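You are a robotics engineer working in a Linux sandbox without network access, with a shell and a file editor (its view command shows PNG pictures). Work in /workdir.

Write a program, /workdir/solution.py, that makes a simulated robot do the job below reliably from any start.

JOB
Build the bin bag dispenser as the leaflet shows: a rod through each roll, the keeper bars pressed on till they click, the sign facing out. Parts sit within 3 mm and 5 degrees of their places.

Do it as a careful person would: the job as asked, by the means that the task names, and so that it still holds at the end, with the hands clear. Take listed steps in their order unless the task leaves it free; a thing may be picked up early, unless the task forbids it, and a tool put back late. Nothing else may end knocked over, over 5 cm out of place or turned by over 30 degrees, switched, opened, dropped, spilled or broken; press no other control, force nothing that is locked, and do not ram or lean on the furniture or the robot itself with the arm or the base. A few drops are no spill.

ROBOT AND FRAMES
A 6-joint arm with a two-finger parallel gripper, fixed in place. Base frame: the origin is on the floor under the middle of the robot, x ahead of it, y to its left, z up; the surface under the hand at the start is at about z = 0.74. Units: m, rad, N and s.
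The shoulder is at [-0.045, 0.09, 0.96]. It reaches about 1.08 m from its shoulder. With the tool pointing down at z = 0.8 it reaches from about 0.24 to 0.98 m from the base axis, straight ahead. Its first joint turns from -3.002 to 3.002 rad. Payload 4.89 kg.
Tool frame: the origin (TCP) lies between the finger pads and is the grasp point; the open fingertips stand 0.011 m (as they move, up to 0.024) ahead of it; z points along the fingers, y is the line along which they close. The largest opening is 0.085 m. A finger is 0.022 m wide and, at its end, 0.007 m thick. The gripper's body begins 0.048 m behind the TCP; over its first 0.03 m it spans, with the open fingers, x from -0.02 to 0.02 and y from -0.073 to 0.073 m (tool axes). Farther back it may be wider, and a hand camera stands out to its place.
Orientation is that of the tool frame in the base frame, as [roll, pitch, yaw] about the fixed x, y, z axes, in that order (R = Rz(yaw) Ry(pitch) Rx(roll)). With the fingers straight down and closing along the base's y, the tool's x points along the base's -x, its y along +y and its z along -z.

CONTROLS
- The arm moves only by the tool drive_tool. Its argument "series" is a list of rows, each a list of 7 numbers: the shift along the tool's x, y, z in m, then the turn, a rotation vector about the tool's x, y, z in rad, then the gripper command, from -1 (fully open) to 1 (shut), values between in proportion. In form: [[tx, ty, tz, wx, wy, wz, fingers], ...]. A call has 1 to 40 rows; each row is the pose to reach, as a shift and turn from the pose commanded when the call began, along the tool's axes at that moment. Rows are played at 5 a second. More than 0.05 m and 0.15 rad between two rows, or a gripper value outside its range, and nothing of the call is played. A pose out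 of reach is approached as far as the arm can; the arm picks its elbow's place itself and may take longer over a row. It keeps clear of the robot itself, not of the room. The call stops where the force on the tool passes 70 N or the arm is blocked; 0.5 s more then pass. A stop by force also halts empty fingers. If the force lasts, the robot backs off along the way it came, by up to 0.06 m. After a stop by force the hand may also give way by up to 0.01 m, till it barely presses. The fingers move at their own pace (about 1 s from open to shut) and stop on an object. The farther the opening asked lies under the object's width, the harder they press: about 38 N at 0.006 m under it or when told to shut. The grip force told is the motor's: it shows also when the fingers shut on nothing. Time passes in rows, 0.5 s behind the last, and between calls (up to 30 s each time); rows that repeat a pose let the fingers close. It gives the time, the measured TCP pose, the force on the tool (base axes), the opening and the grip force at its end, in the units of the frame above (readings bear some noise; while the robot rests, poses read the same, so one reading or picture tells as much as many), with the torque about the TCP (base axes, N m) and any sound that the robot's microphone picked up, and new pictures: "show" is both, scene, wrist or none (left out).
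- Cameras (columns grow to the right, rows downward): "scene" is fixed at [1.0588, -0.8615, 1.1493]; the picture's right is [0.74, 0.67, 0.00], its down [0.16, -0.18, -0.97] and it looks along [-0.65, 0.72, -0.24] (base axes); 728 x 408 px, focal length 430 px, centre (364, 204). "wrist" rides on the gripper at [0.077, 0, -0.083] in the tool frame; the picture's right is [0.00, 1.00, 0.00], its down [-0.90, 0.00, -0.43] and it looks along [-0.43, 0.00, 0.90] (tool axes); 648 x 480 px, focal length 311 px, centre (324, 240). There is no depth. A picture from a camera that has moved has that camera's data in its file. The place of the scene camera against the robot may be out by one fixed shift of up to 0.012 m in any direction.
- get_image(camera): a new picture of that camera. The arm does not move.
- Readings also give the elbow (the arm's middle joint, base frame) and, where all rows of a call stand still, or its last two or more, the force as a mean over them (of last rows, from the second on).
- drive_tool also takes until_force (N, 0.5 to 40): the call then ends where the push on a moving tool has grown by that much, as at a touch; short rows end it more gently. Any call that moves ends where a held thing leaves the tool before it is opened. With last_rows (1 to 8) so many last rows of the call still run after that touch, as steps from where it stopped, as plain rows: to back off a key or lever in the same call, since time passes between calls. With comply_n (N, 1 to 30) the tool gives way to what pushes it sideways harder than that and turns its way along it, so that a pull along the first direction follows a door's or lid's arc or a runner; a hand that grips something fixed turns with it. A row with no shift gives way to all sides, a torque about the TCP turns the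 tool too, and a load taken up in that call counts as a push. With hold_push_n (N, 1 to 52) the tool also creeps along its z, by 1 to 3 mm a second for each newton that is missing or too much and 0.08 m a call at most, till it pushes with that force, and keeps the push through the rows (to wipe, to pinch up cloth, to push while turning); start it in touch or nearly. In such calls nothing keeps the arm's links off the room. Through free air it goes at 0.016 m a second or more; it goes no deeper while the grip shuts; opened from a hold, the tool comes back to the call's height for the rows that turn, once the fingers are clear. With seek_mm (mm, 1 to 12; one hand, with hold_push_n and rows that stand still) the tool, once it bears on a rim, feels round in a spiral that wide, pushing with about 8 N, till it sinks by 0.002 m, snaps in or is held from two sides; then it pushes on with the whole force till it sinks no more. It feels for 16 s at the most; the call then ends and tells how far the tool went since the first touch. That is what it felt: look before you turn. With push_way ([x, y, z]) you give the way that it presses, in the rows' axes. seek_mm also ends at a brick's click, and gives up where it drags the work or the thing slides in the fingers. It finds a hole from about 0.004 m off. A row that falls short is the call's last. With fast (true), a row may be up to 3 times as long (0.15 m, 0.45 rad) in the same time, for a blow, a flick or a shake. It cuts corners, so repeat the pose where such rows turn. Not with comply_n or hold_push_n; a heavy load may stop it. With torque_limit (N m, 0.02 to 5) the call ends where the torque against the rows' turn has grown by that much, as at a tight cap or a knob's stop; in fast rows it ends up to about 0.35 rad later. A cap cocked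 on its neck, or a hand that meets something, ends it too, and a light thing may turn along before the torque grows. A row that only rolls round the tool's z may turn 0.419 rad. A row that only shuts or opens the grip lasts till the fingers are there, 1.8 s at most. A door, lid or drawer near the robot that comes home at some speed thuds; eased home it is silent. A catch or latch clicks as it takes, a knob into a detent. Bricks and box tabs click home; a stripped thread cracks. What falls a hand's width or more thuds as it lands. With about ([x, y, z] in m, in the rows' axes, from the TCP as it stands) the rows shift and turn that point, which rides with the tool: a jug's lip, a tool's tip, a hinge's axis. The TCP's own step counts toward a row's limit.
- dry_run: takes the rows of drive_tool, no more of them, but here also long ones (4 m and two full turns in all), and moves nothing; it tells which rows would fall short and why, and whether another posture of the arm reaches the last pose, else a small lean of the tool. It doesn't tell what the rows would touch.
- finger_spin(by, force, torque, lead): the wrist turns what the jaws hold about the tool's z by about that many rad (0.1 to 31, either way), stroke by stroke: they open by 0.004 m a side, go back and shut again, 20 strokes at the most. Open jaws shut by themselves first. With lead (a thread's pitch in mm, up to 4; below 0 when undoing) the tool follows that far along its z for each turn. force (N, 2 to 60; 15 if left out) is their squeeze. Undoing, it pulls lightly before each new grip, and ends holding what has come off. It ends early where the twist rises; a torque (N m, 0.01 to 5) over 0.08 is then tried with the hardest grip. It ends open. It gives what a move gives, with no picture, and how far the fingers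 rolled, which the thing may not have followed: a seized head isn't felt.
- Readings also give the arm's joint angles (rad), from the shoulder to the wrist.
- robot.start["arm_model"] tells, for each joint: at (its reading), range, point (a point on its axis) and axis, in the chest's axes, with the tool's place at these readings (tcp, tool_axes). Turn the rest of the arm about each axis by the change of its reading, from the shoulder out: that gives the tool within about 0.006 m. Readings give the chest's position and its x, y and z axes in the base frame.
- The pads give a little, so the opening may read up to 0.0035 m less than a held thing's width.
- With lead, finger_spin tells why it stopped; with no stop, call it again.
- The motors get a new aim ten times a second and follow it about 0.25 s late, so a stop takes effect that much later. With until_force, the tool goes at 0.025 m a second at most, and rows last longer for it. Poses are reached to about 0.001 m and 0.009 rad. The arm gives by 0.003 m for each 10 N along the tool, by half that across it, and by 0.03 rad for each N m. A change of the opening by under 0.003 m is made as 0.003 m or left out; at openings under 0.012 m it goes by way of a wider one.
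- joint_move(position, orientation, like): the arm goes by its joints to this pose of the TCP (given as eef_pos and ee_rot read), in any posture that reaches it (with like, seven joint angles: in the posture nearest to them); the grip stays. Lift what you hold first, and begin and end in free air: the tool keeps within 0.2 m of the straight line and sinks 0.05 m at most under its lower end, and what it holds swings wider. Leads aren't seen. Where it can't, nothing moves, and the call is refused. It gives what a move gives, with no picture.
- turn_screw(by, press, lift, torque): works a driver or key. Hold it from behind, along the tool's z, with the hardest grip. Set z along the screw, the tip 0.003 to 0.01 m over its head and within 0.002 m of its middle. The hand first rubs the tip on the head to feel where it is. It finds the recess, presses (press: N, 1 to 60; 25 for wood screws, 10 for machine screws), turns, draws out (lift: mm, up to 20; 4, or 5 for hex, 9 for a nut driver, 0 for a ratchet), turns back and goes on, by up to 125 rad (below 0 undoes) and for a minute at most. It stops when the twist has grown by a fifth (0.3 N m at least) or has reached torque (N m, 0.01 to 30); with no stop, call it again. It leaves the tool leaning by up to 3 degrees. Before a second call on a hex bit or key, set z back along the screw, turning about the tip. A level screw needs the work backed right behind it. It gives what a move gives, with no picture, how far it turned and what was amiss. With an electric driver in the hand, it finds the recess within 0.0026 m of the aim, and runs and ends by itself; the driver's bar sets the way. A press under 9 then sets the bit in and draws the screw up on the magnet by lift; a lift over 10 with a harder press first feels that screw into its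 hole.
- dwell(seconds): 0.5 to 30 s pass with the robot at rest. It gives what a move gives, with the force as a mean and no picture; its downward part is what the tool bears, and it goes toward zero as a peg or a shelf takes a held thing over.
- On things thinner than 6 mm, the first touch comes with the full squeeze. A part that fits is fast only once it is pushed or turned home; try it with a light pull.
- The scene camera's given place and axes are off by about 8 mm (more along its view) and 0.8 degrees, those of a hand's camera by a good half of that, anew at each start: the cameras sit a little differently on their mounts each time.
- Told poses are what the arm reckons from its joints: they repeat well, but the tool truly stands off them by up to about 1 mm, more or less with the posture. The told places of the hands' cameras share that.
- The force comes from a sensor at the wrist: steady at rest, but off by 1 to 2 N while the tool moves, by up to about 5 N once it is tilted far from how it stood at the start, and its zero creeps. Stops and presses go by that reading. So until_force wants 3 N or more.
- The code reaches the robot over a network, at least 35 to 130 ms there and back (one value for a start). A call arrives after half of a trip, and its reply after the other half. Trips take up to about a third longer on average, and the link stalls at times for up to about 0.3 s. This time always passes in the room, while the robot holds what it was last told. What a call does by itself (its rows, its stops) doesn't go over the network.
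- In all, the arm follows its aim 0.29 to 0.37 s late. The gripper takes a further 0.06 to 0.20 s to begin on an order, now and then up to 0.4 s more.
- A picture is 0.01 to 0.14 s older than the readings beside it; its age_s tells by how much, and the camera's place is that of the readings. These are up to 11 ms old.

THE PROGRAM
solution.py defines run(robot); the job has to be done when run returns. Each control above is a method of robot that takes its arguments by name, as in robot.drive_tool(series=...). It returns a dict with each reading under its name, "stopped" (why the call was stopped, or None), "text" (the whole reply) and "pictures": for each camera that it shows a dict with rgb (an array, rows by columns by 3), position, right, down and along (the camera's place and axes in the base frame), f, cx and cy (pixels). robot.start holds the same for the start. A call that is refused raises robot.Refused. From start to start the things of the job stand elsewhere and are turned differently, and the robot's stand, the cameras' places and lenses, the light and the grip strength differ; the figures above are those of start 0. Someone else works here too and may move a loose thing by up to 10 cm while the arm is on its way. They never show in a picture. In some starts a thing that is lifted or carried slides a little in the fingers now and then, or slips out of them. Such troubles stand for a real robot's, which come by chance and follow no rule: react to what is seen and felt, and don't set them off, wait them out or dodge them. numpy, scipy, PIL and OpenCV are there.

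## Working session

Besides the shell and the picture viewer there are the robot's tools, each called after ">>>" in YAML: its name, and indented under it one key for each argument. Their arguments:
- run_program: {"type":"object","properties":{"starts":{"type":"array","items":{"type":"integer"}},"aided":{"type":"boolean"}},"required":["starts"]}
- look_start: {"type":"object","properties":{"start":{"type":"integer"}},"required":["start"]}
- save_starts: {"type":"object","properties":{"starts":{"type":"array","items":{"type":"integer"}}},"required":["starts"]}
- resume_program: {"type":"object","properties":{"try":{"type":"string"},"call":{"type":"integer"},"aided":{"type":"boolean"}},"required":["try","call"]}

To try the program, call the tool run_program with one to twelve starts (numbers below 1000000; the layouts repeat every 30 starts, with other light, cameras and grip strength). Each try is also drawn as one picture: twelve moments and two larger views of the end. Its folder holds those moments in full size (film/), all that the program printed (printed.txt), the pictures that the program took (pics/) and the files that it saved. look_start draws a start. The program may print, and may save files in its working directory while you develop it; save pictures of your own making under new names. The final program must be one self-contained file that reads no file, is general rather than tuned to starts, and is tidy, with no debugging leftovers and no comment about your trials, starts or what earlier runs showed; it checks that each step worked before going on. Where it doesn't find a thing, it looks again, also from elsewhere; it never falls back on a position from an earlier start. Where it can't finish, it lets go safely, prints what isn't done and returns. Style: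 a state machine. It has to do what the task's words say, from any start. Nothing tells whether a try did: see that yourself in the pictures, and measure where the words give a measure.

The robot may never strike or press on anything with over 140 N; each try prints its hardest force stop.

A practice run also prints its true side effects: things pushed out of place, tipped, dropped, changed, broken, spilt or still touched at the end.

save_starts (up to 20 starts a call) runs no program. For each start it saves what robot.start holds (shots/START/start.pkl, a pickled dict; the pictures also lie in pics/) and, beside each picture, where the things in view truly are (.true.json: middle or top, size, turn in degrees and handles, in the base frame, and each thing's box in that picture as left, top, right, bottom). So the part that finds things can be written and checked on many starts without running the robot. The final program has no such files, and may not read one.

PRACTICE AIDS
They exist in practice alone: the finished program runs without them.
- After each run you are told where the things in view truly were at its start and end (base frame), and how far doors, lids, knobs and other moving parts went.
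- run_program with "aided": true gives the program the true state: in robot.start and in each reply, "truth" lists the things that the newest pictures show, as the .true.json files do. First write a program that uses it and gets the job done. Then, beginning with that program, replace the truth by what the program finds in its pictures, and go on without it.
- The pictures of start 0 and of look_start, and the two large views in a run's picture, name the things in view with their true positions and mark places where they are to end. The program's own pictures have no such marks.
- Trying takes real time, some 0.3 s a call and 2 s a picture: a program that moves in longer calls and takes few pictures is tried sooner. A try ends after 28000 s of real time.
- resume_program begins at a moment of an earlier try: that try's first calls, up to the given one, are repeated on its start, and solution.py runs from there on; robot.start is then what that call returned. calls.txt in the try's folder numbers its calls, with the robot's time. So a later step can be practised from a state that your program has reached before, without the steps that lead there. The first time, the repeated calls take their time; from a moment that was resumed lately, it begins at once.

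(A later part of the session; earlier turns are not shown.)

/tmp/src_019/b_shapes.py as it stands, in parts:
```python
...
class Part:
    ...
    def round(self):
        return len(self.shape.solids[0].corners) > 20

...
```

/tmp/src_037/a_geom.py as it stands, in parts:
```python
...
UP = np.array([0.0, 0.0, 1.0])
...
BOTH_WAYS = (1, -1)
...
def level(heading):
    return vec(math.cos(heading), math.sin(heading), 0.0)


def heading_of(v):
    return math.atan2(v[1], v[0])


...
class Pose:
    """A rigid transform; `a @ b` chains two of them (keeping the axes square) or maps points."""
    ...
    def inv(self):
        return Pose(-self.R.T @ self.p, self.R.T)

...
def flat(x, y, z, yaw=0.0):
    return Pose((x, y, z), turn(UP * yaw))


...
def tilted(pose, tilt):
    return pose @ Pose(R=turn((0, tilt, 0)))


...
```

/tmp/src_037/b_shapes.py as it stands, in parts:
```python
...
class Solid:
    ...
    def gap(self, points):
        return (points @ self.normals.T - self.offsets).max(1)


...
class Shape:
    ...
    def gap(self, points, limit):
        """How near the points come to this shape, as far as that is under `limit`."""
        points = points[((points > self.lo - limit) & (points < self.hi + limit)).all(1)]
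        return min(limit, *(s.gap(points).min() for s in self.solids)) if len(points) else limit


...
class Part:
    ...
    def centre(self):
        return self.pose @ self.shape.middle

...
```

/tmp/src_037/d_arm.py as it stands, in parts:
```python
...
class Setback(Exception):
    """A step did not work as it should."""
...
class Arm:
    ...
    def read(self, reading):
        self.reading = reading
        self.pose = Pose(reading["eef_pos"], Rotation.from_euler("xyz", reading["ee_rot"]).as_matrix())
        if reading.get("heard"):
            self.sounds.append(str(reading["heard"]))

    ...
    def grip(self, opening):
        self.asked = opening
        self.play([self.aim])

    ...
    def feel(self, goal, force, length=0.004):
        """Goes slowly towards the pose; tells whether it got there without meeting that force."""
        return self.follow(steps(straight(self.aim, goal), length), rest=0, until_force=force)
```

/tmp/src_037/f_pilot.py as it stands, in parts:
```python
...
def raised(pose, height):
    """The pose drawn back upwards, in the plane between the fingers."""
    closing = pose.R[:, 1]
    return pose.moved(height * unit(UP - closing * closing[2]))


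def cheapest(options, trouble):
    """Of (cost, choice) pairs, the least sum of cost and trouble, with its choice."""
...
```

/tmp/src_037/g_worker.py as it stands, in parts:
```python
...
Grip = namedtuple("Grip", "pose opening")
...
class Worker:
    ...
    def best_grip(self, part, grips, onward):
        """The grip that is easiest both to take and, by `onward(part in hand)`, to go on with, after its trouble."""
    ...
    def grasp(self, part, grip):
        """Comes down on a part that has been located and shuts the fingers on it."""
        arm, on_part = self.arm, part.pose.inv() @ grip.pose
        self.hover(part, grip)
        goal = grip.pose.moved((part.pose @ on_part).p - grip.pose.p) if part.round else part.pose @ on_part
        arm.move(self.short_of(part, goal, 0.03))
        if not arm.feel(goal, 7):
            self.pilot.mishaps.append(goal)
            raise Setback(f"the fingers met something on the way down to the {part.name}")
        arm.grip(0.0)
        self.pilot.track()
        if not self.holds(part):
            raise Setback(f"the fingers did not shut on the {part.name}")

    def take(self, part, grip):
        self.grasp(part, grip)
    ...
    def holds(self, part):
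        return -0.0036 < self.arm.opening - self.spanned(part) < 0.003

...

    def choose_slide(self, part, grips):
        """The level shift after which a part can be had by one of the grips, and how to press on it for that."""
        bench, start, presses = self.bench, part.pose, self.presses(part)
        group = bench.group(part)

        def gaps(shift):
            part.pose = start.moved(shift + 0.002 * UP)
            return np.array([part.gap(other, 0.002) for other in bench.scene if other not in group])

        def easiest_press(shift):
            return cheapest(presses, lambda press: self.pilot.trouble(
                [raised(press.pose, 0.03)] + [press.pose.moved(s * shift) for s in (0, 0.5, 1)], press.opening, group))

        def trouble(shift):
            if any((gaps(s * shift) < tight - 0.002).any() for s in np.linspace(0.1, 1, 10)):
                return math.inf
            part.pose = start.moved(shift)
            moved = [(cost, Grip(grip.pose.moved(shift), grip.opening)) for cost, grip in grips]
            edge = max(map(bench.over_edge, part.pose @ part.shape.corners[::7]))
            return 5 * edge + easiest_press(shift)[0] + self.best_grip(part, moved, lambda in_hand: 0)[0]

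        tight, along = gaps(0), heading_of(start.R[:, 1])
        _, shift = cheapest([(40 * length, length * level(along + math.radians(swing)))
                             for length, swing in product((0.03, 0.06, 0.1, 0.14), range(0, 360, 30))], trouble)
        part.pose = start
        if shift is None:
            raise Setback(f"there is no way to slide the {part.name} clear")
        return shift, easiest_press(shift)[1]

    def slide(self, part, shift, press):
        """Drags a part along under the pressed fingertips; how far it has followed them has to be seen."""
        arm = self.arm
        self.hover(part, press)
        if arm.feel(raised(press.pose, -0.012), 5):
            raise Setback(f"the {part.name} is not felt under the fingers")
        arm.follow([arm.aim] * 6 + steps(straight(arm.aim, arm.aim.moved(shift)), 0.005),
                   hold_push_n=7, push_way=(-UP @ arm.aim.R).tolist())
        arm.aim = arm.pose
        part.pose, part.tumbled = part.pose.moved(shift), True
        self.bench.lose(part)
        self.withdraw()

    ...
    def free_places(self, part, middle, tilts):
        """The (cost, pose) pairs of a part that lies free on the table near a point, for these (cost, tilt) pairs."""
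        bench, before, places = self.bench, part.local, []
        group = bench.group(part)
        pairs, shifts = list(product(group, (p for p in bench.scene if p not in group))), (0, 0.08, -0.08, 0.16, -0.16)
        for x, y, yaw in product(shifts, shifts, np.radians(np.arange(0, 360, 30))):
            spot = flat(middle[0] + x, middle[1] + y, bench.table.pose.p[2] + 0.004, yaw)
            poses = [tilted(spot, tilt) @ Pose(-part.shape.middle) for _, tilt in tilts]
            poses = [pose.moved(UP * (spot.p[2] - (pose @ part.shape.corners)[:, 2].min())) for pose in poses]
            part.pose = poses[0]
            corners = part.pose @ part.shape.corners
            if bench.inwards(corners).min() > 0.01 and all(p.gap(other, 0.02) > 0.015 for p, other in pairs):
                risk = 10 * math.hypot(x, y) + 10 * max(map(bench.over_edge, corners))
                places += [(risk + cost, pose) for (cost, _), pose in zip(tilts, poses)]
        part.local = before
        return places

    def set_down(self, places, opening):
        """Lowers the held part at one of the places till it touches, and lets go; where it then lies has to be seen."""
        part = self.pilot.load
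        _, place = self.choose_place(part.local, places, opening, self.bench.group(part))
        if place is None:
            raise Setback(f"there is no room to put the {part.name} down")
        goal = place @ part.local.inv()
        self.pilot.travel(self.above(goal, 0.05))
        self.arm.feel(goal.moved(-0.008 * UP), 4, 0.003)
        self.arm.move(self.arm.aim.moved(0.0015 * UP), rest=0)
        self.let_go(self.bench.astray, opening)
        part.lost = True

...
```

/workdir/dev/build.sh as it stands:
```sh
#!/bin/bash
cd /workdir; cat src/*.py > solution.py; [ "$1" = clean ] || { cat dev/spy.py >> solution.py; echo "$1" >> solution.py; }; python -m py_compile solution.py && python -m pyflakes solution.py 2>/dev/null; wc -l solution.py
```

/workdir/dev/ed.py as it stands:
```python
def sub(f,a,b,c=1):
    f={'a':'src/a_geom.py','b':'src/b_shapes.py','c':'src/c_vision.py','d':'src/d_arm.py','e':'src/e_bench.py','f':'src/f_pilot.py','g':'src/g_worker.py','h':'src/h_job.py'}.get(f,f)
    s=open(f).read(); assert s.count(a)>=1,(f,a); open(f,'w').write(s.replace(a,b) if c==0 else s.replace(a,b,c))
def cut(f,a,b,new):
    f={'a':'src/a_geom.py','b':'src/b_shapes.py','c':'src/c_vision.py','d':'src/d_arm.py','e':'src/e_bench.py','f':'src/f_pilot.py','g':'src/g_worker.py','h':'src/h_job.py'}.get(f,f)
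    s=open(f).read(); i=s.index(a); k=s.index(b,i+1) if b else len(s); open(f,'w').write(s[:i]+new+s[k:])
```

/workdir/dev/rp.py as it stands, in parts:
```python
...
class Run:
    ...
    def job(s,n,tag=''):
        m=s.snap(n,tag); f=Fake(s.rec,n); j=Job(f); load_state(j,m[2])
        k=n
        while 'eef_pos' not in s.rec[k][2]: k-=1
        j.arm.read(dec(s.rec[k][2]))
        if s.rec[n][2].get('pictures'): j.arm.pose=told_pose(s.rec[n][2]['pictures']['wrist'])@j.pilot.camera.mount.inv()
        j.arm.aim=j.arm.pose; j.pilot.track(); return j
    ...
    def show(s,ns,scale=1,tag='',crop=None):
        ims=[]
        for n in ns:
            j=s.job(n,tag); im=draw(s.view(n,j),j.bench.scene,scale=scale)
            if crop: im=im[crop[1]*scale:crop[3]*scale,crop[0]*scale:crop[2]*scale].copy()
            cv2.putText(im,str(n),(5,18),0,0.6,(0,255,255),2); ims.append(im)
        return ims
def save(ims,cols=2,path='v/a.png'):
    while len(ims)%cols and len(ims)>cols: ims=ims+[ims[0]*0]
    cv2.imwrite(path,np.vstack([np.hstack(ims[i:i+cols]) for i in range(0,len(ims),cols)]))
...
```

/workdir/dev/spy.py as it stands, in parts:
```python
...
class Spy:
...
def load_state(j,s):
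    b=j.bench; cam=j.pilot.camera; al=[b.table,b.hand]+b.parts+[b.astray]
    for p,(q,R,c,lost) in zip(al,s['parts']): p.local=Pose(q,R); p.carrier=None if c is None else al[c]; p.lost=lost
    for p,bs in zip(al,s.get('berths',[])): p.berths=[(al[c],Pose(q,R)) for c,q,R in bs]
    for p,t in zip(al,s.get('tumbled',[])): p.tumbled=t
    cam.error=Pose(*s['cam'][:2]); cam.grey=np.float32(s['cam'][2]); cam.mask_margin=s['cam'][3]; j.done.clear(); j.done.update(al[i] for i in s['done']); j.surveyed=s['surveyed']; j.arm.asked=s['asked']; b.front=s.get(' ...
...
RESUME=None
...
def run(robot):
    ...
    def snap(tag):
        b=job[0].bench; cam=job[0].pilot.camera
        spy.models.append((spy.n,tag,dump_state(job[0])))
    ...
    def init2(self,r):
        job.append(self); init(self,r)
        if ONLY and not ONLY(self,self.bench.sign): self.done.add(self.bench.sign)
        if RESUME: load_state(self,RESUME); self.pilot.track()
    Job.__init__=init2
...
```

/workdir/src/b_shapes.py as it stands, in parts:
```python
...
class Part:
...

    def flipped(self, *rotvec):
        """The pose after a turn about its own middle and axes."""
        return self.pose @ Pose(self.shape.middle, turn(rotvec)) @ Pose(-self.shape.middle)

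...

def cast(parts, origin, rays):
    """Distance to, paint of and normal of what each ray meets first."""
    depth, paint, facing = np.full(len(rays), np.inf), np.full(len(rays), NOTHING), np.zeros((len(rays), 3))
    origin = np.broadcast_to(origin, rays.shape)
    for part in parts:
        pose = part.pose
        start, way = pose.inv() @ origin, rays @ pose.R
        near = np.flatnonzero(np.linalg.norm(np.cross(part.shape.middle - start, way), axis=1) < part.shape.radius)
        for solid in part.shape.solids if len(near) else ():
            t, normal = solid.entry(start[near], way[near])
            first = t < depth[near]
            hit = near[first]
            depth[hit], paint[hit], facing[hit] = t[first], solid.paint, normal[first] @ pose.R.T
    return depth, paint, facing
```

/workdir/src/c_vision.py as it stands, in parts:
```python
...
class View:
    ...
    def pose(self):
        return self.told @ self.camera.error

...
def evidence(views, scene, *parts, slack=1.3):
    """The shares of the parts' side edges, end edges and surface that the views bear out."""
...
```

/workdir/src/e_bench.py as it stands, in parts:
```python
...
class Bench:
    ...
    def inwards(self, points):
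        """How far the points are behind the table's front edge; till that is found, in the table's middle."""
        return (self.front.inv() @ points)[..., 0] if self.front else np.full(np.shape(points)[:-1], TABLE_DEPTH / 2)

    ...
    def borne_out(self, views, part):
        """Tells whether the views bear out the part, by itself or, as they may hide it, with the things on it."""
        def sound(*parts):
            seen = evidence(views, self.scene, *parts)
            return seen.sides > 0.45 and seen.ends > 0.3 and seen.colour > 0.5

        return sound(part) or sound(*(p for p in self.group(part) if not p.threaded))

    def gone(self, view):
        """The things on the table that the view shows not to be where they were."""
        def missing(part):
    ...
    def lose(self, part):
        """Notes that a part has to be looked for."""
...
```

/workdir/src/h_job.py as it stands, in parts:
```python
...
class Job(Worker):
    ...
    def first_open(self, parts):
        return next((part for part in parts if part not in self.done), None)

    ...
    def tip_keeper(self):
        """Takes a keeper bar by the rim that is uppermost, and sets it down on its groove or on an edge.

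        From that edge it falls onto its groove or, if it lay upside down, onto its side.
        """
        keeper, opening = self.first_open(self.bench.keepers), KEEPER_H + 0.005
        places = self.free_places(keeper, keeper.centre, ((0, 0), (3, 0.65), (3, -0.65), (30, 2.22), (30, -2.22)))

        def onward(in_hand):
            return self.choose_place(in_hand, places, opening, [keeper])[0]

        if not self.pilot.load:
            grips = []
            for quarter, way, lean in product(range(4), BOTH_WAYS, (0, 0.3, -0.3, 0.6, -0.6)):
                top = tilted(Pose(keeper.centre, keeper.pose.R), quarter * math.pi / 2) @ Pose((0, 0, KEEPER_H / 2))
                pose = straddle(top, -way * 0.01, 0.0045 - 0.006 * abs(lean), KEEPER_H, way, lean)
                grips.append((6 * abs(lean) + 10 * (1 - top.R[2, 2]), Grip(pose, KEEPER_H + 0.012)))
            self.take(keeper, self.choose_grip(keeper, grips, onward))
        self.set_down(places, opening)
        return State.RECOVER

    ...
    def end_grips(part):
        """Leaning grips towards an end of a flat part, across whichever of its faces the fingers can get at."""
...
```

View /workdir/v/a.png

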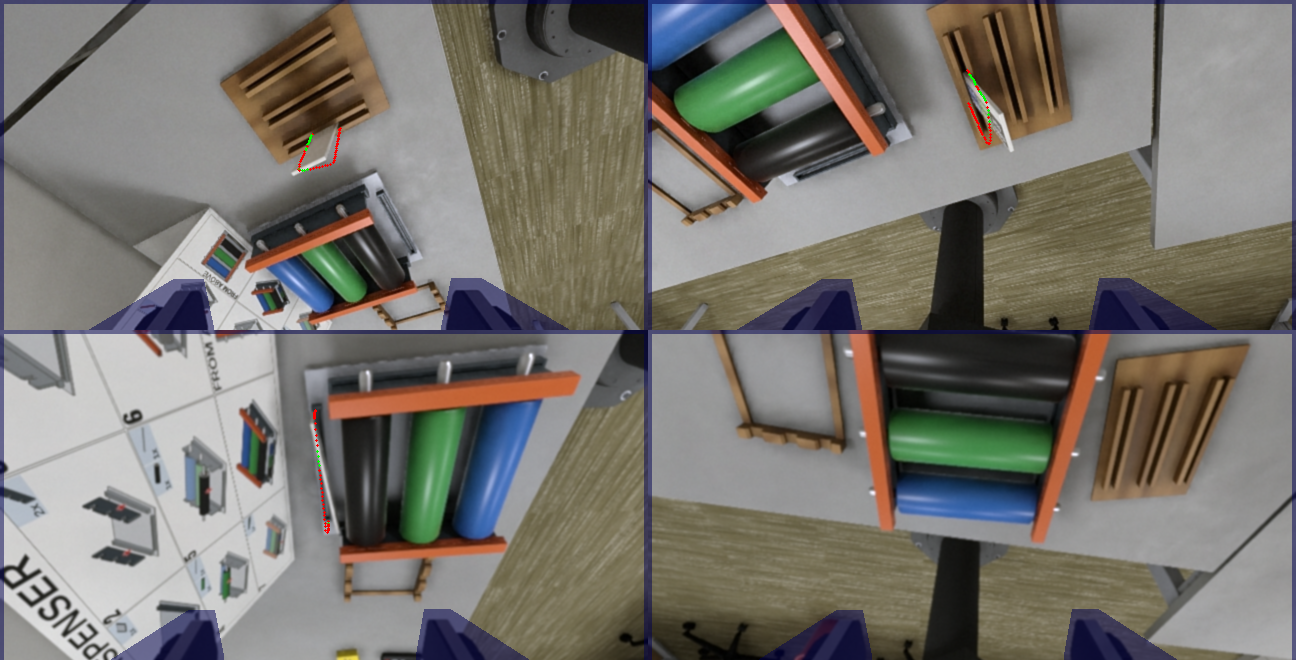

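```bash
cd /workdir; cat > /tmp/e1.py <<'E'
exec(open('dev/ed.py').read())
sub('e',"""        \"\"\"Tells whether the views bear out the part, by itself or, as they may hide it, with the things on it.\"\"\"
        def sound(*parts):
            seen = evidence(views, self.scene, *parts)
            return seen.sides > 0.45 and seen.ends > 0.3 and seen.colour > 0.5
""","""        \"\"\"Tells whether the views bear out the part, by itself or, as they may hide it, with the things on it.

        The outline of a part that lies astray may be faint against what is behind it.
        \"\"\"
        def sound(*parts):
            seen = evidence(views, self.scene, *parts)
            faint = part.carrier is self.astray and seen.colour > 0.85 and min(seen.sides, seen.ends) > 0.22
            return faint or seen.sides > 0.45 and seen.ends > 0.3 and seen.colour > 0.5
""")
sub('g',"""        if not self.holds(part):
            raise Setback(f"the fingers did not shut on the {part.name}")
""","""        if not self.holds(part):
            self.bench.lose(part)
            raise Setback(f"the fingers did not shut on the {part.name}")
""")
cut('g',"    def choose_slide(self","    def slide(self",'''    def choose_slide(self, part, grips):
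        """The level shift after which a part can be had by one of the grips, and how to press on it for that."""
        bench, start, presses = self.bench, part.pose, self.presses(part)
        group, lying = bench.group(part), part.lying(bench.table.pose.p[2])

        def gaps(pose):
            part.pose = pose.moved(0.002 * UP)
            return np.array([part.gap(other, 0.002) for other in bench.scene if other not in group])

        def easiest_press(shift):
            return cheapest(presses, lambda press: self.pilot.trouble(
                [raised(press.pose, 0.03)] + [press.pose.moved(s * shift) for s in (0, 0.5, 1)], press.opening, group))

        def trouble(shift):
            squeeze = max((tight - gaps(start.moved(s * shift))).max() for s in np.linspace(0.1, 1, 10))
            if squeeze > 0.004 or bench.inwards(start @ part.shape.middle + shift) < 0.05:
                return math.inf
            end = (lying if gaps(lying.moved(shift)).min() > 0 else start).moved(shift)      # it drops off its prop
            part.pose = end
            moved = [(cost, Grip(end @ start.inv() @ grip.pose, grip.opening)) for cost, grip in grips]
            risk = 1500 * max(squeeze, 0) + 5 * max(map(bench.over_edge, end @ part.shape.corners[::7]))
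            return risk + easiest_press(shift)[0] + self.best_grip(part, moved, lambda in_hand: 0)[0]

        tight, swings = gaps(start), np.radians([*range(0, 360, 30), -8, 8, 172, 188]) + heading_of(start.R[:, 1])
        _, shift = cheapest([(40 * length, length * level(swing))
                             for length, swing in product((0.03, 0.06, 0.1, 0.14, 0.18), swings)], trouble)
        part.pose = start
        if shift is None:
            raise Setback(f"there is no way to slide the {part.name} clear")
        return shift, easiest_press(shift)[1]

''')
sub('b','''    def flipped(self''','''    def lying(self, height):
        """The pose in which it lies on a level surface at this height, straight under its middle."""
        ahead = flat(*self.centre[:2], 0, heading_of(self.pose.R[:, 1]) - math.pi / 2)
        faces = [tilted(ahead, quarter * math.pi / 2) @ Pose(-self.shape.middle) for quarter in range(4)]
        return resting(self.shape, max(faces, key=lambda pose: np.sum(pose.R * self.pose.R)), height)

    def flipped(self''')
sub('b','''def cast(parts''','''def resting(shape, pose, height):
    """The pose shifted up or down till the shape's lowest corner is at this height."""
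    return pose.moved(UP * (height - (pose @ shape.corners)[:, 2].min()))


def cast(parts''')
sub('g',"""            poses = [tilted(spot, tilt) @ Pose(-part.shape.middle) for _, tilt in tilts]
            poses = [pose.moved(UP * (spot.p[2] - (pose @ part.shape.corners)[:, 2].min())) for pose in poses]
""","""            poses = [resting(part.shape, tilted(spot, tilt) @ Pose(-part.shape.middle), spot.p[2]) for _, tilt in tilts]
""")
sub('g',"""        self.arm.feel(goal.moved(-0.008 * UP), 4, 0.003)
""","""        if self.arm.feel(goal.moved(0.004 * UP), 4, 0.003):
            self.arm.feel(goal.moved(-0.008 * UP), 3, 0.001)
""")
sub('h',"""KEEPER_H + 0.005
        places = self.free_places(keeper, keeper.centre, ((0, 0), (3, 0.65), (3, -0.65), (30, 2.22), (30, -2.22)))
""","""KEEPER_H + 0.004
        tilts = [(cost, way * tilt) for (cost, tilt), way in product(((0, 0), (3, 0.52), (30, 2.15)), BOTH_WAYS)]
        places = self.free_places(keeper, keeper.centre, tilts)
""")
E
python /tmp/e1.py; cat > /tmp/sl.py <<'E'
exec(open('dev/rp.py').read())
for name,n,k in (('37_20',52,0),('37_26',52,0),('37_25',213,1),('37_25',234,1),('37_24',117,0)):
    r=Run(name); j=r.job(n); part=j.bench.sign if k else next(p for p in j.bench.plates if p.carrier is j.bench.astray)
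    t=time.time(); g=j.best_grip(part,j.end_grips(part),lambda h:0)[0]
    try:
        s,p=j.choose_slide(part,j.end_grips(part)); print(name,'grip %.1f'%g,(part.pose.R.T@s).round(3),(part.pose.inv()@p.pose).p.round(3),'inw %.3f'%j.bench.inwards(part.centre+s),'%.0fs'%(time.time()-t))
    except Setback as e: print(name,g,e)
r=Run('37_22'); j=r.job(169); k=j.first_open(j.bench.keepers); j.read_keeper
E
python /tmp/sl.py
```

```text
37_20 grip inf [-0.007  0.139  0.018] [0.025 0.    0.043] inw 0.290 11s
37_26 grip inf [ 0.    -0.059 -0.009] [0.026 0.    0.043] inw 0.155 8s
37_25 grip inf [-0.007 -0.015 -0.025] [-0.026  0.     0.017] inw 0.150 14sTraceback (most recent call last):
  File "/tmp/sl.py", line 3, in <module>
    r=Run(name); j=r.job(n); part=j.bench.sign if k else next(p for p in j.bench.plates if p.carrier is j.bench.astray)
                   ~~~~~^^^
  File "<string>", line 28, in job
IndexError: list index out of range
```

```bash
cd /workdir; cat > dev/resume.py <<'E'
"""dev/resume.py RUN:CALL ... : appends the states at those calls to solution.py"""
exec(open('dev/rp.py').read())
out={}
for a in sys.argv[1:]:
    k,n=a.split(':'); r=Run(k); m=r.snap(int(n),'=='); i=m[0]
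    while 'eef_pos' not in r.rec[i][2]: i-=1
    print(r.dir,m[:2]); out[tuple(r.rec[i][2]['eef_pos'])]=m[2]
open('solution.py','a').write('RESUME=%r\n'%out)
E
python - <<'E'
exec(open('dev/ed.py').read())
sub('dev/spy.py',"if RESUME: load_state(self,RESUME);","if RESUME: load_state(self,RESUME[min(RESUME,key=lambda q:math.dist(q,self.arm.pose.p))]);")
E
dev/build.sh "ONLY=lambda j,p: p not in j.bench.rolls" && python dev/resume.py 37_22:163 37_20:48 37_26:48 37_25:213 37_23:178 37_24:103; sed -n 160,166p runs/037_start22/calls.txt | cut -c1-100
```

```text
2860 solution.py
runs/037_start22 (163, '== KEEPER')
runs/037_start20 (48, '== PLATE')
runs/037_start26 (48, '== PLATE')
runs/037_start25 (213, '== SIGN')
runs/037_start23 (178, '== SIGN')
runs/037_start24 (103, '== PLATE')
160 365.4 s drive_tool
161 365.5 s get_image
162 373.7 s drive_tool
163 373.9 s get_image
164 386.4 s drive_tool
165 386.4 s get_image
166 393.1 s drive_tool
```

>>> resume_program:
  try: "037_start22"
  call: 163
  aided: true

```text
start 22: the program ran to its end; ended at 1237 s after 357 calls; force stops 0; side effects: none; picture: runs/038_start22/film.png
truly, at the start (base frame, m): dispenser base middle [0.443, 0.33, 0.752], turned -50.0 degrees; side plate middle [0.527, 0.182, 0.779], turned -48.0 degrees; side plate middle [0.557, 0.149, 0.779], turned -48.0 degrees; rod middle [0.256, 0.502, 0.76], turned -50.0 degrees; black bag roll middle [0.205, 0.636, 0.822], turned -65.0 degrees; rod middle [0.282, 0.471, 0.76], turned -50.0 degrees; green bag roll middle [0.341, 0.79, 0.822], turned 119.0 degrees; rod middle [0.308, 0.441, 0.76], turned -50.0 degrees; blue bag roll middle [0.08, 0.567, 0.822], turned 80.0 degrees; colour sign middle [0.587, 0.116, 0.764],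 turned -138.0 degrees; keeper bar middle [0.636, 0.069, 0.748], turned -56.0 degrees; keeper bar middle [0.725, 0.013, 0.748], turned 164.0 degrees; plate rack middle [0.557, 0.149, 0.75], turned -48.0 degrees
truly, at the end (base frame, m): dispenser base middle [0.443, 0.33, 0.752], turned -50.0 degrees; side plate middle [0.512, 0.264, 0.781], turned -50.0 degrees; side plate middle [0.389, 0.409, 0.781], turned -50.0 degrees; rod middle [0.256, 0.502, 0.76], turned -50.0 degrees; black bag roll middle [0.205, 0.636, 0.822], turned -65.0 degrees; rod middle [0.282, 0.471, 0.76], turned -50.0 degrees; green bag roll middle [0.341, 0.79, 0.822], turned 119.0 degrees; rod middle [0.308, 0.441, 0.76], turned -50.0 degrees; blue bag roll middle [0.08, 0.567, 0.822], turned 80.0 degrees; colour sign middle [0.355, 0.257, 0.766], turned -50.0 degrees; keeper bar middle [0.389, 0.409, 0.815], turned 130.0 degrees; keeper bar middle [0.512, 0.264, 0.815], turned 130.0 degrees; plate rack middle [0.557, 0.149, 0.75], turned -48.0 degrees; dispenser leaflet middle [0.562, 0.581, 0.873], turned -48.0 degrees; rod rest middle [0.283, 0.47, 0.751], turned 40.0 degrees
Not done: blue roll, green roll, black roll.
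```

>>> resume_program:
  try: "037_start26"
  call: 48
  aided: true

```text
start 26: the program ran to its end; ended at 905 s after 254 calls; force stops 0; side effects: none; picture: runs/039_start26/film.png
truly, at the start (base frame, m): dispenser base middle [0.575, 0.467, 0.752], turned -36.0 degrees; side plate middle [0.717, 0.374, 0.779], turned -47.0 degrees; side plate middle [0.747, 0.341, 0.779], turned -47.0 degrees; rod middle [0.365, 0.625, 0.76], turned -38.0 degrees; black bag roll middle [0.28, 0.737, 0.822], turned 41.0 degrees; rod middle [0.396, 0.6, 0.76], turned -38.0 degrees; green bag roll middle [0.435, 0.787, 0.822], turned -147.0 degrees; rod middle [0.428, 0.576, 0.76], turned -38.0 degrees; blue bag roll middle [0.225, 0.628, 0.822], turned 9.0 degrees; colour sign middle [0.778, 0.308, 0.764], turned -137.0 degrees; keeper bar middle [0.768, 0.207, 0.748], turned -54.0 degrees; keeper bar middle [0.819, 0.131, 0.748], turned -24.0 degrees; rod rest middle [0.397, 0.6, 0.751], turned 52.0 degrees; dispenser leaflet middle [0.731, 0.672, 0.873], turned -45.0 degrees; plate rack middle [0.747, 0.341, 0.75], turned -47.0 degrees
truly, at the end (base frame, m): dispenser base middle [0.575, 0.467, 0.752], turned -36.0 degrees; side plate middle [0.661, 0.38, 0.76], turned -36.0 degrees; side plate middle [0.749, 0.336, 0.779], turned -45.0 degrees; rod middle [0.365, 0.625, 0.76], turned -38.0 degrees; black bag roll middle [0.28, 0.737, 0.822], turned 41.0 degrees; rod middle [0.396, 0.6, 0.76], turned -38.0 degrees; green bag roll middle [0.435, 0.787, 0.822], turned -147.0 degrees; rod middle [0.428, 0.576, 0.76], turned -38.0 degrees; blue bag roll middle [0.225, 0.628, 0.822], turned 9.0 degrees; colour sign middle [0.78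, 0.304, 0.764], turned -135.0 degrees; keeper bar middle [0.768, 0.207, 0.748], turned -54.0 degrees; keeper bar middle [0.819, 0.131, 0.748], turned -24.0 degrees; plate rack middle [0.749, 0.336, 0.75], turned -45.0 degrees; dispenser leaflet middle [0.731, 0.672, 0.873], turned -45.0 degrees
Setback while trying to stand a fallen part on its end: there is no room to take the side plate.
Setback while trying to stand a fallen part on its end: there is no room to take the side plate.
Setback while trying to stand a fallen part on its end: there is no room to take the side plate.
Setback while trying to stand a fallen part on its end: there is no room to take the side plate.
Setback while trying to stand a fallen part on its end: there is no room to take the side plate.
Setback while trying to stand a fallen part on its end: there is no room to take the side plate.
Setback while trying to stand a fallen part on its end: there is no room to take the side plate.
Setback while trying to stand a fallen part on its end: there is no room to take the side plate.
Setback while trying to stand a fallen part on its end: there is no room to take the side plate.
Setback while trying to stand a fallen part on its end: there is no room to take the side plate.
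Setback while trying to stand a fallen part on its end: there is no room to take the side plate.
Setback while trying to stand a fallen part on its end: there is no room to take the side plate.
Not done: side plate, side plate, blue roll, green roll, black roll, keeper bar, keeper bar, sign.
```

>>> resume_program:
  try: "037_start25"
  call: 213
  aided: true

```text
start 25: the program ran to its end; ended at 827 s after 143 calls; force stops 0; side effects: none; picture: runs/040_start25/film.png
truly, at the start (base frame, m): dispenser base middle [0.551, 0.457, 0.752], turned 138.0 degrees; side plate middle [0.618, 0.289, 0.779], turned -50.0 degrees; side plate middle [0.647, 0.254, 0.779], turned -50.0 degrees; rod middle [0.361, 0.622, 0.76], turned -42.0 degrees; black bag roll middle [0.184, 0.642, 0.822], turned -142.0 degrees; rod middle [0.391, 0.595, 0.76], turned -42.0 degrees; green bag roll middle [0.286, 0.77, 0.822], turned -151.0 degrees; rod middle [0.42, 0.569, 0.76], turned -42.0 degrees; blue bag roll middle [0.437, 0.797, 0.822], turned 50.0 degrees; colour sign middle [0.675, 0.219, 0.764], turned -140.0 degrees; keeper bar middle [0.751, 0.215, 0.748], turned -41.0 degrees; keeper bar middle [0.796, 0.114, 0.748], turned -16.0 degrees; rod rest middle [0.392, 0.594, 0.751], turned 48.0 degrees
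truly, at the end (base frame, m): dispenser base middle [0.551, 0.457, 0.752], turned 138.0 degrees; side plate middle [0.474, 0.514, 0.781], turned -42.0 degrees; side plate middle [0.614, 0.386, 0.781], turned 138.0 degrees; rod middle [0.361, 0.622, 0.76], turned -42.0 degrees; black bag roll middle [0.184, 0.642, 0.822], turned -142.0 degrees; rod middle [0.391, 0.595, 0.76], turned -42.0 degrees; green bag roll middle [0.286, 0.77, 0.822], turned -151.0 degrees; rod middle [0.42, 0.569, 0.76], turned -42.0 degrees; blue bag roll middle [0.437, 0.797, 0.822], turned 50.0 degrees; colour sign middle [0.628, 0.541, 0.766], turned 138.0 degrees; keeper bar middle [0.614, 0.386, 0.815], turned -42.0 degrees; keeper bar middle [0.474, 0.514, 0.815], turned -42.0 degrees; rod rest middle [0.392, 0.594, 0.751], turned 48.0 degrees; dispenser leaflet middle [0.766, 0.615, 0.873], turned -41.0 degrees; plate rack middle [0.645, 0.255, 0.75], turned -49.0 degrees
Setback while trying to stand a fallen part on its end: there is no room to take the sign.
Setback while trying to stand a fallen part on its end: the fingers did not shut on the sign.
Setback while trying to stand a fallen part on its end: there is no room to take the sign.
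Setback while trying to stand the sign in its slot: the print on the sign cannot be made out.
Setback while trying to stand the sign in its slot: the sign sits askew in the fingers.
Not done: blue roll, green roll, black roll.
```

>>> resume_program:
  try: "037_start23"
  call: 178
  aided: true

```text
start 23: the program ran to its end; ended at 623 s after 130 calls; force stops 0; side effects: none; picture: runs/041_start23/film.png
truly, at the start (base frame, m): dispenser base middle [0.611, 0.414, 0.752], turned -47.0 degrees; side plate middle [0.689, 0.265, 0.779], turned -38.0 degrees; side plate middle [0.724, 0.237, 0.779], turned -38.0 degrees; rod middle [0.372, 0.549, 0.76], turned -36.0 degrees; black bag roll middle [0.269, 0.59, 0.822], turned -135.0 degrees; rod middle [0.404, 0.526, 0.76], turned -36.0 degrees; green bag roll middle [0.369, 0.702, 0.822], turned -28.0 degrees; rod middle [0.437, 0.502, 0.76], turned -36.0 degrees; blue bag roll middle [0.243, 0.717, 0.822], turned -43.0 degrees; colour sign middle [0.759, 0.209, 0.764], turned -128.0 degrees; keeper bar middle [0.81, 0.18, 0.748], turned -45.0 degrees; keeper bar middle [0.95, 0.159, 0.748], turned 0.0 degrees; plate rack middle [0.724, 0.237, 0.75], turned -38.0 degrees
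truly, at the end (base frame, m): dispenser base middle [0.611, 0.414, 0.752], turned -47.0 degrees; side plate middle [0.684, 0.352, 0.781], turned -47.0 degrees; side plate middle [0.553, 0.49, 0.781], turned -47.0 degrees; rod middle [0.372, 0.549, 0.76], turned -36.0 degrees; black bag roll middle [0.269, 0.59, 0.822], turned -135.0 degrees; rod middle [0.404, 0.526, 0.76], turned -36.0 degrees; green bag roll middle [0.369, 0.702, 0.822], turned -28.0 degrees; rod middle [0.437, 0.502, 0.76], turned -36.0 degrees; blue bag roll middle [0.243, 0.717, 0.822], turned -43.0 degrees; colour sign middle [0.528, 0.336, 0.766], turned -47.0 degrees; keeper bar middle [0.553, 0.49, 0.815], turned 134.0 degrees; keeper bar middle [0.684, 0.352, 0.815], turned -46.0 degrees; plate rack middle [0.724, 0.238, 0.75], turned -39.0 degrees; dispenser leaflet middle [0.757, 0.622, 0.873], turned -47.0 degrees; rod rest middle [0.405, 0.525, 0.751], turned 54.0 degrees
Setback while trying to stand a fallen part on its end: the fingers did not shut on the sign.
Not done: blue roll, green roll, black roll.
```

```bash
cd /workdir; for r in 38 39 40; do echo "#### $r"; dev/lg $r | grep -E '^(!!|  fallen|  grip|.*DROP|  blue)' | awk '!(p==$0){print} {p=$0}' | cut -c1-130 | head -30; done
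```

```text
#### 38
  grip keeper bar [-0.028  0.01   0.008] [ 0.  0. -1.] cpu 6
  fallen#31 keeper bar True table [0.728 0.317 0.749] [0. 0. 1.] err [0.6, 0.0, 0.9] tilt 90
  grip keeper bar [ 0.028 -0.01   0.008] [ 0. -0. -1.] cpu 20
  fallen#64 keeper bar True table [0.722 0.326 0.749] [0. 0. 1.] err [-0.3, -0.0, 0.9] tilt 90
  grip keeper bar [-0.028  0.01   0.008] [-0.  0. -1.] cpu 31
  fallen#95 keeper bar True table [0.716 0.333 0.749] [0. 0. 1.] err [-0.8, 0.0, 0.9] tilt 90
  grip keeper bar [-0.028  0.01   0.008] [-0.  0. -1.] cpu 44
  fallen#126 keeper bar True table [0.711 0.341 0.749] [0. 0. 1.] err [-0.1, 0.2, 0.9] tilt 90
  grip keeper bar [-0.028  0.01   0.008] [-0.  0. -1.] cpu 58
  fallen#157 keeper bar True table [0.705 0.348 0.749] [0. 0. 1.] err [-0.2, 0.2, 0.9] tilt 90
  grip keeper bar [-0.029  0.016  0.008] [ 0.26  0.15 -0.96] cpu 71
  fallen#188 keeper bar True table [0.697 0.351 0.749] [0. 0. 1.] err [0.2, -0.2, 0.9] tilt 90
  grip keeper bar [-0.029  0.016  0.008] [ 0.15  0.25 -0.96] cpu 84
  fallen#219 keeper bar True table [0.688 0.356 0.749] [0. 0. 1.] err [-0.2, 0.1, 0.9] tilt 90
  grip keeper bar [-0.029  0.016  0.008] [ 0.16  0.25 -0.96] cpu 96
  fallen#250 keeper bar True table [0.677 0.362 0.749] [0. 0. 1.] err [0.1, -0.6, -1.1] tilt 88
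  grip keeper bar [-0.029  0.016  0.008] [ 0.15  0.26 -0.96] cpu 109
  fallen#281 keeper bar True table [0.682 0.361 0.749] [0. 0. 1.] err [-0.1, -0.2, -1.1] tilt 2
  blue 0.25
#### 39
!! there is no room to take the side plate
  fallen#21 side plate True heap [0.661 0.381 0.761] [ 0.93 -0.04  0.37] err [0.7, 0.4, 0.4] tilt 69
!! there is no room to take the side plate
  fallen#42 side plate True heap [0.662 0.381 0.761] [-0.93  0.05  0.37] err [-0.5, -1.3, 0.8] tilt 69
!! there is no room to take the side plate
  fallen#63 side plate True heap [0.662 0.381 0.76 ] [-0.93  0.05  0.37] err [-0.3, -1.3, 0.6] tilt 69
!! there is no room to take the side plate
  fallen#84 side plate True heap [0.662 0.381 0.761] [ 0.93 -0.04  0.37] err [0.4, 1.2, 0.6] tilt 69
!! there is no room to take the side plate
  fallen#105 side plate True heap [0.662 0.381 0.761] [-0.93  0.05  0.37] err [-0.5, -1.2, 0.7] tilt 69
!! there is no room to take the side plate
  fallen#126 side plate True heap [0.662 0.381 0.76 ] [-0.93  0.04  0.37] err [-0.4, -1.3, 0.5] tilt 69
!! there is no room to take the side plate
  fallen#147 side plate True heap [0.662 0.381 0.76 ] [ 0.93 -0.04  0.37] err [0.3, 1.2, 0.6] tilt 69
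!! there is no room to take the side plate
  fallen#168 side plate True heap [0.662 0.381 0.76 ] [-0.93  0.04  0.37] err [-0.1, -1.2, 0.5] tilt 69
!! there is no room to take the side plate
  fallen#189 side plate True heap [0.662 0.381 0.76 ] [ 0.93 -0.05  0.37] err [0.3, 1.2, 0.5] tilt 69
!! there is no room to take the side plate
  fallen#210 side plate True heap [0.661 0.381 0.761] [-0.93  0.04  0.37] err [-0.4, -1.1, 0.6] tilt 69
!! there is no room to take the side plate
  fallen#231 side plate True heap [0.662 0.381 0.761] [-0.93  0.04  0.37] err [-0.4, -1.2, 0.5] tilt 69
!! there is no room to take the side plate
  fallen#252 side plate True heap [0.662 0.381 0.761] [-0.93  0.05  0.37] err [-0.6, -1.2, 0.5] tilt 69
#### 40
!! there is no room to take the sign
  fallen#17 sign True heap [0.72  0.191 0.743] [-1.   -0.    0.09] err [-1.0, 0.4, -0.3] tilt 90
  grip sign [-0.025 -0.064  0.018] [-0.39 -0.2  -0.9 ] cpu 23
!! the fingers did not shut on the sign
  fallen#33 sign True heap [0.711 0.2   0.743] [-1.    0.    0.04] err [-1.0, 0.2, 0.1] tilt 90
!! there is no room to take the sign
  fallen#50 sign True heap [0.74  0.207 0.743] [-1.    0.   -0.01] err [-1.2, 0.2, 0.8] tilt 90
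  grip sign [-0.023  0.064  0.018] [-0.32 -0.29 -0.9 ] cpu 74
  blue 0.34
  grip sign [-0.014  0.049  0.018] [-0.44  0.5  -0.75] cpu 80
  blue -0.00
  blue -0.13
  blue -0.04
  blue -0.07
!! the print on the sign cannot be made out
  blue 0.13
!! the sign sits askew in the fingers
```

```bash
cd /workdir; ALL=1 dev/lg 38 12 24 | cut -c1-130; ALL=1 dev/lg 38 262 274 | cut -c1-130; ALL=1 dev/lg 39 25 36 | cut -c1-130
```

```text
    .12 t=407.7 3r  [0.7247, 0.3096, 0.8072] F[-0.5, 0.1, -0.6] o=0.0167
    .13 t=409.2 4r  [0.7249, 0.3102, 0.8367] F[-0.9, 0.3, -0.4] o=0.0167
  load#14 keeper bar 100/80/97 [-10.8, 0.3, 27.2] pitch -0.0 slope 0.3 err [-1.8, 0.2, -0.6] tilt 90
    .15 t=414.1 12r  [0.7584, 0.245, 0.7937] F[0.5, -1.2, -2.7] o=0.0167
    .16 t=418.4 17r 4 [0.7365, 0.2839, 0.7727] F[0.7, -1.4, -3.3] o=0.0167
    .17 t=421.1 13r 3 [0.7367, 0.2836, 0.7663] F[0.7, -0.7, -1.8] o=0.0167 TOUCH 11
    .18 t=422.0 1r  [0.7365, 0.2835, 0.7674] F[0.5, -0.9, -3.1] o=0.0167
    .19 t=423.2 1r  [0.7364, 0.2837, 0.7679] F[0.4, -0.2, -0.9] o=0.0205
    .20 t=424.5 3r  [0.7495, 0.2607, 0.7828] F[0.5, -0.7, -2.8] o=0.0208
    .21 t=426.0 4r  [0.7625, 0.2388, 0.7975] F[0.5, -0.8, -3.1] o=0.0208
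    .22 t=427.3 3r  [0.7757, 0.2162, 0.8128] F[0.4, -1.1, -2.8] o=0.0208
    .23 t=428.9 4r  [0.7885, 0.1937, 0.8274] F[0.4, -0.8, -3.0] o=0.0208
    .24 t=435.1 26r  [0.6913, 0.3924, 1.0521] F[-1.0, 0.4, 0.6] o=0.0853
    .262 t=1042.6 3r  [0.6707, 0.3499, 0.8077] F[-0.8, -0.7, -1.0] o=0.017
    .263 t=1044.1 4r  [0.6707, 0.35, 0.8382] F[-0.8, -0.4, -1.0] o=0.017
  load#264 keeper bar 100/100/94 [-2.8, 0.3, 28.5] pitch -16.7 slope -0.5 err [-1.7, 2.5, -0.0] tilt 88
    .265 t=1048.7 11r  [0.729, 0.3185, 0.7934] F[0.5, -1.0, -2.9] o=0.017
    .266 t=1052.8 17r 4 [0.6917, 0.3412, 0.7722] F[1.4, -0.9, -2.6] o=0.017
    .267 t=1055.3 13r 3 [0.6918, 0.3409, 0.7669] F[1.1, -0.8, -2.1] o=0.017 TOUCH 9
    .268 t=1056.2 1r  [0.6922, 0.3409, 0.7681] F[1.2, -0.8, -2.7] o=0.017
    .269 t=1057.4 1r  [0.6921, 0.3409, 0.7685] F[0.1, -0.9, -0.5] o=0.0205
    .270 t=1058.7 3r  [0.7139, 0.3275, 0.7829] F[0.8, -0.9, -2.6] o=0.0208
    .271 t=1060.2 4r  [0.736, 0.314, 0.7987] F[0.7, -0.9, -2.8] o=0.0208
    .272 t=1061.6 3r  [0.7581, 0.3005, 0.8134] F[0.6, -1.0, -2.5] o=0.0208
    .273 t=1063.1 4r  [0.7804, 0.2869, 0.828] F[0.8, -1.3, -2.5] o=0.0208
    .274 t=1069.5 27r  [0.6278, 0.4391, 1.0542] F[-0.8, -0.1, 0.8] o=0.0849
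    .26 t=203.8 7r  [0.6624, 0.3816, 0.849] F[-0.6, 0.3, -0.2] o=0.0
  one#27 side plate True [0.63, 0.76, 0.99] err [1.3, 0.3, 0.2] tilt 69
    .28 t=208.6 19r 5 [0.6629, 0.3818, 0.7893] F[-0.1, 0.0, -0.1] o=0.0 TOUCH 18
    .29 t=212.4 15r  [0.6446, 0.3601, 0.7896] F[4.4, 2.5, 7.2] o=0.0
    .30 t=213.8 3r  [0.6421, 0.3596, 0.816] F[-0.2, -0.4, -0.9] o=0.0
    .31 t=215.4 4r  [0.6428, 0.36, 0.8475] F[-0.2, -0.2, -1.4] o=0.0
    .32 t=216.8 1r  [0.6428, 0.36, 0.8474] F[-0.2, -0.1, -1.0] o=0.0101
    .33 t=218.2 3r  [0.6426, 0.3602, 0.877] F[-0.1, -0.1, -0.7] o=0.0101
    .34 t=219.8 4r  [0.6428, 0.3603, 0.9077] F[-0.4, -0.1, -0.8] o=0.0101
    .35 t=223.9 16r  [0.5909, 0.4353, 1.0596] F[-0.1, 0.3, -0.8] o=0.085
```

```bash
cd /workdir; ALL=1 dev/lg 40 96 135 | grep -v '^    \..*o=[0-9.]*$' | cut -c1-130; grep -n "def blue_field" -A14 src/c_vision.py
```

```text
== SIGN 98 t 730.9 cpu 82
  seen#102 sign True 92/100/93 err [0.2, -0.6, -0.4] tilt 90
  blue -0.00
  blue -0.13
  seen#106 sign True 96/100/100 err [-0.4, -0.6, -0.2] tilt 90
  blue -0.04
  blue -0.07
!! the print on the sign cannot be made out
== SIGN 106 t 751.8 cpu 87
  seen#110 sign True 80/100/94 err [0.7, -0.6, -0.3] tilt 90
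  blue 0.13
  one#112 sign True [0.93, 1.0, 0.97] err [-0.0, -0.4, 0.3] tilt 90
!! the sign sits askew in the fingers
== SIGN 121 t 783.6 cpu 90
  load#123 sign 78/100/87 [-8.1, 0.7, 32.7] pitch -34.5 slope 0.4 err [-0.6, -2.3, 0.7] tilt 1
  one#123 base True [0.96, 0.91, 0.76] err [-0.3, -0.3, 0.6] tilt 0
  load#125 sign 87/0/87 [-8.1, 0.7, 32.7] pitch -34.5 slope 0.1 err [-0.3, -2.8, 0.4] tilt 1
  one#125 base True [0.96, 0.84, 0.86] err [-0.1, -0.2, 0.6] tilt 0
    .127 t=796.7 15r 4 [0.6352, 0.5338, 0.8052] F[-0.9, -0.9, 1.9] o=0.004 TOUCH 14
    .129 t=800.2 20r 3.5 [0.6388, 0.5309, 0.8068] F[-1.6, 0.0, 0.7] o=0.004 TOUCH 9
  hook True [-10.1   0.7  31.1]
    .131 t=804.2 7r 12 [0.6349, 0.5346, 0.7979] F[-1.1, -0.1, 2.2] o=0.004 TOUCH 5
  load#132 sign 95/0/88 [-10.1, 0.7, 31.1] pitch -34.5 slope -0.2 err [-0.6, -0.1, 0.6] tilt 0
== SIGN 135 t 808.6 cpu 92
250:    def blue_field(self, sign, scene):
251-        """How blue the picture is where the blue field of the sign's print should be."""
252-        r, _, b = self.face_colours(sign, scene, -0.002, np.linspace(-0.068, -0.032, 12), np.linspace(0.006, 0.03, 9)).T
253-        return np.log(b / r).sum() / max(len(r), 20)
254-
255-    def groove(self, keeper, scene):
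256-        """How much darker than its rims a line along the keeper bar's underside is; None if that does not show."""
257-        strips = [self.face_colours(keeper, scene, x, np.linspace(-0.09, 0.09, 40), 0)[:, 0]
258-                  for x in np.linspace(-0.0075, 0.0075, 21)]
259-        if unit(keeper.centre - self.pose.p) @ keeper.pose.R[:, 2] < 0.3 or min(map(len, strips)) < 8:
260-            return None
261-        profile = np.array([np.median(strip) for strip in strips])
262-        rims = np.minimum(np.maximum.accumulate(profile), np.maximum.accumulate(profile[::-1])[::-1])
263-        return (1 - profile / rims)[4:-4].max()
264-
```

```bash
cd /workdir; cat > /tmp/m.py <<'E'
exec(open('dev/rp.py').read())
r=Run('40'); ns=[n for n in range(100,122) if r.rec[n][2].get('pictures')]; print(ns)
save(r.show([102,106,110,112,ns[-3],ns[-2]],crop=(0,0,648,340)),3)
E
python /tmp/m.py
```

```text
[100, 102, 104, 106, 108, 110, 112, 118, 121]
```

View /workdir/v/a.png

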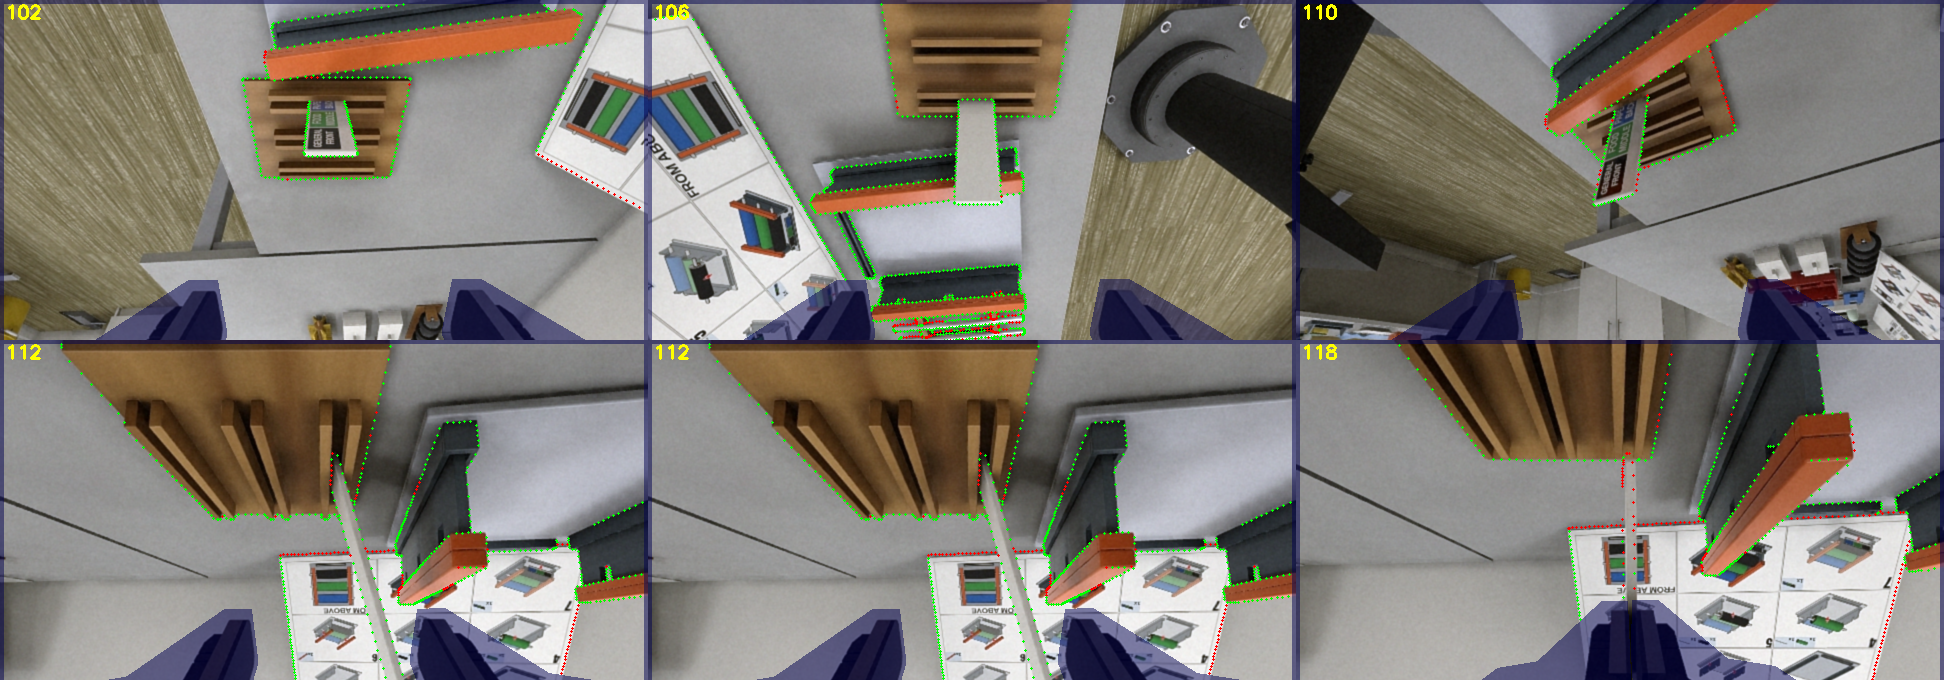

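```bash
cd /workdir; python - <<'E'
import glob,re
back=[];front=[]
for f in sorted(glob.glob('runs/0[2-9]*/log.txt')):
    for m in re.finditer(r'((?:  blue [-0-9.]+\n)+)',open(f).read()):
        v=[float(x.split()[1]) for x in m[1].splitlines()]
        if len(v)==2: (front if max(v)>0.08 else back).append(v)
        elif len(v)==1: front.append([0,v[0]])
print('back',back); print('front',sorted(round(b-a,2) for a,b in front)[:30],len(front))
E
```

```text
back [[-0.59, -0.02], [-0.0, -0.13], [-0.04, -0.07]]
front [0.08, 0.09, 0.11, 0.13, 0.15, 0.15, 0.15, 0.16, 0.16, 0.17, 0.17, 0.18, 0.18, 0.19, 0.19, 0.19, 0.2, 0.2, 0.2, 0.2, 0.21, 0.21, 0.21, 0.21, 0.22, 0.22, 0.22, 0.23, 0.23, 0.23] 79
```

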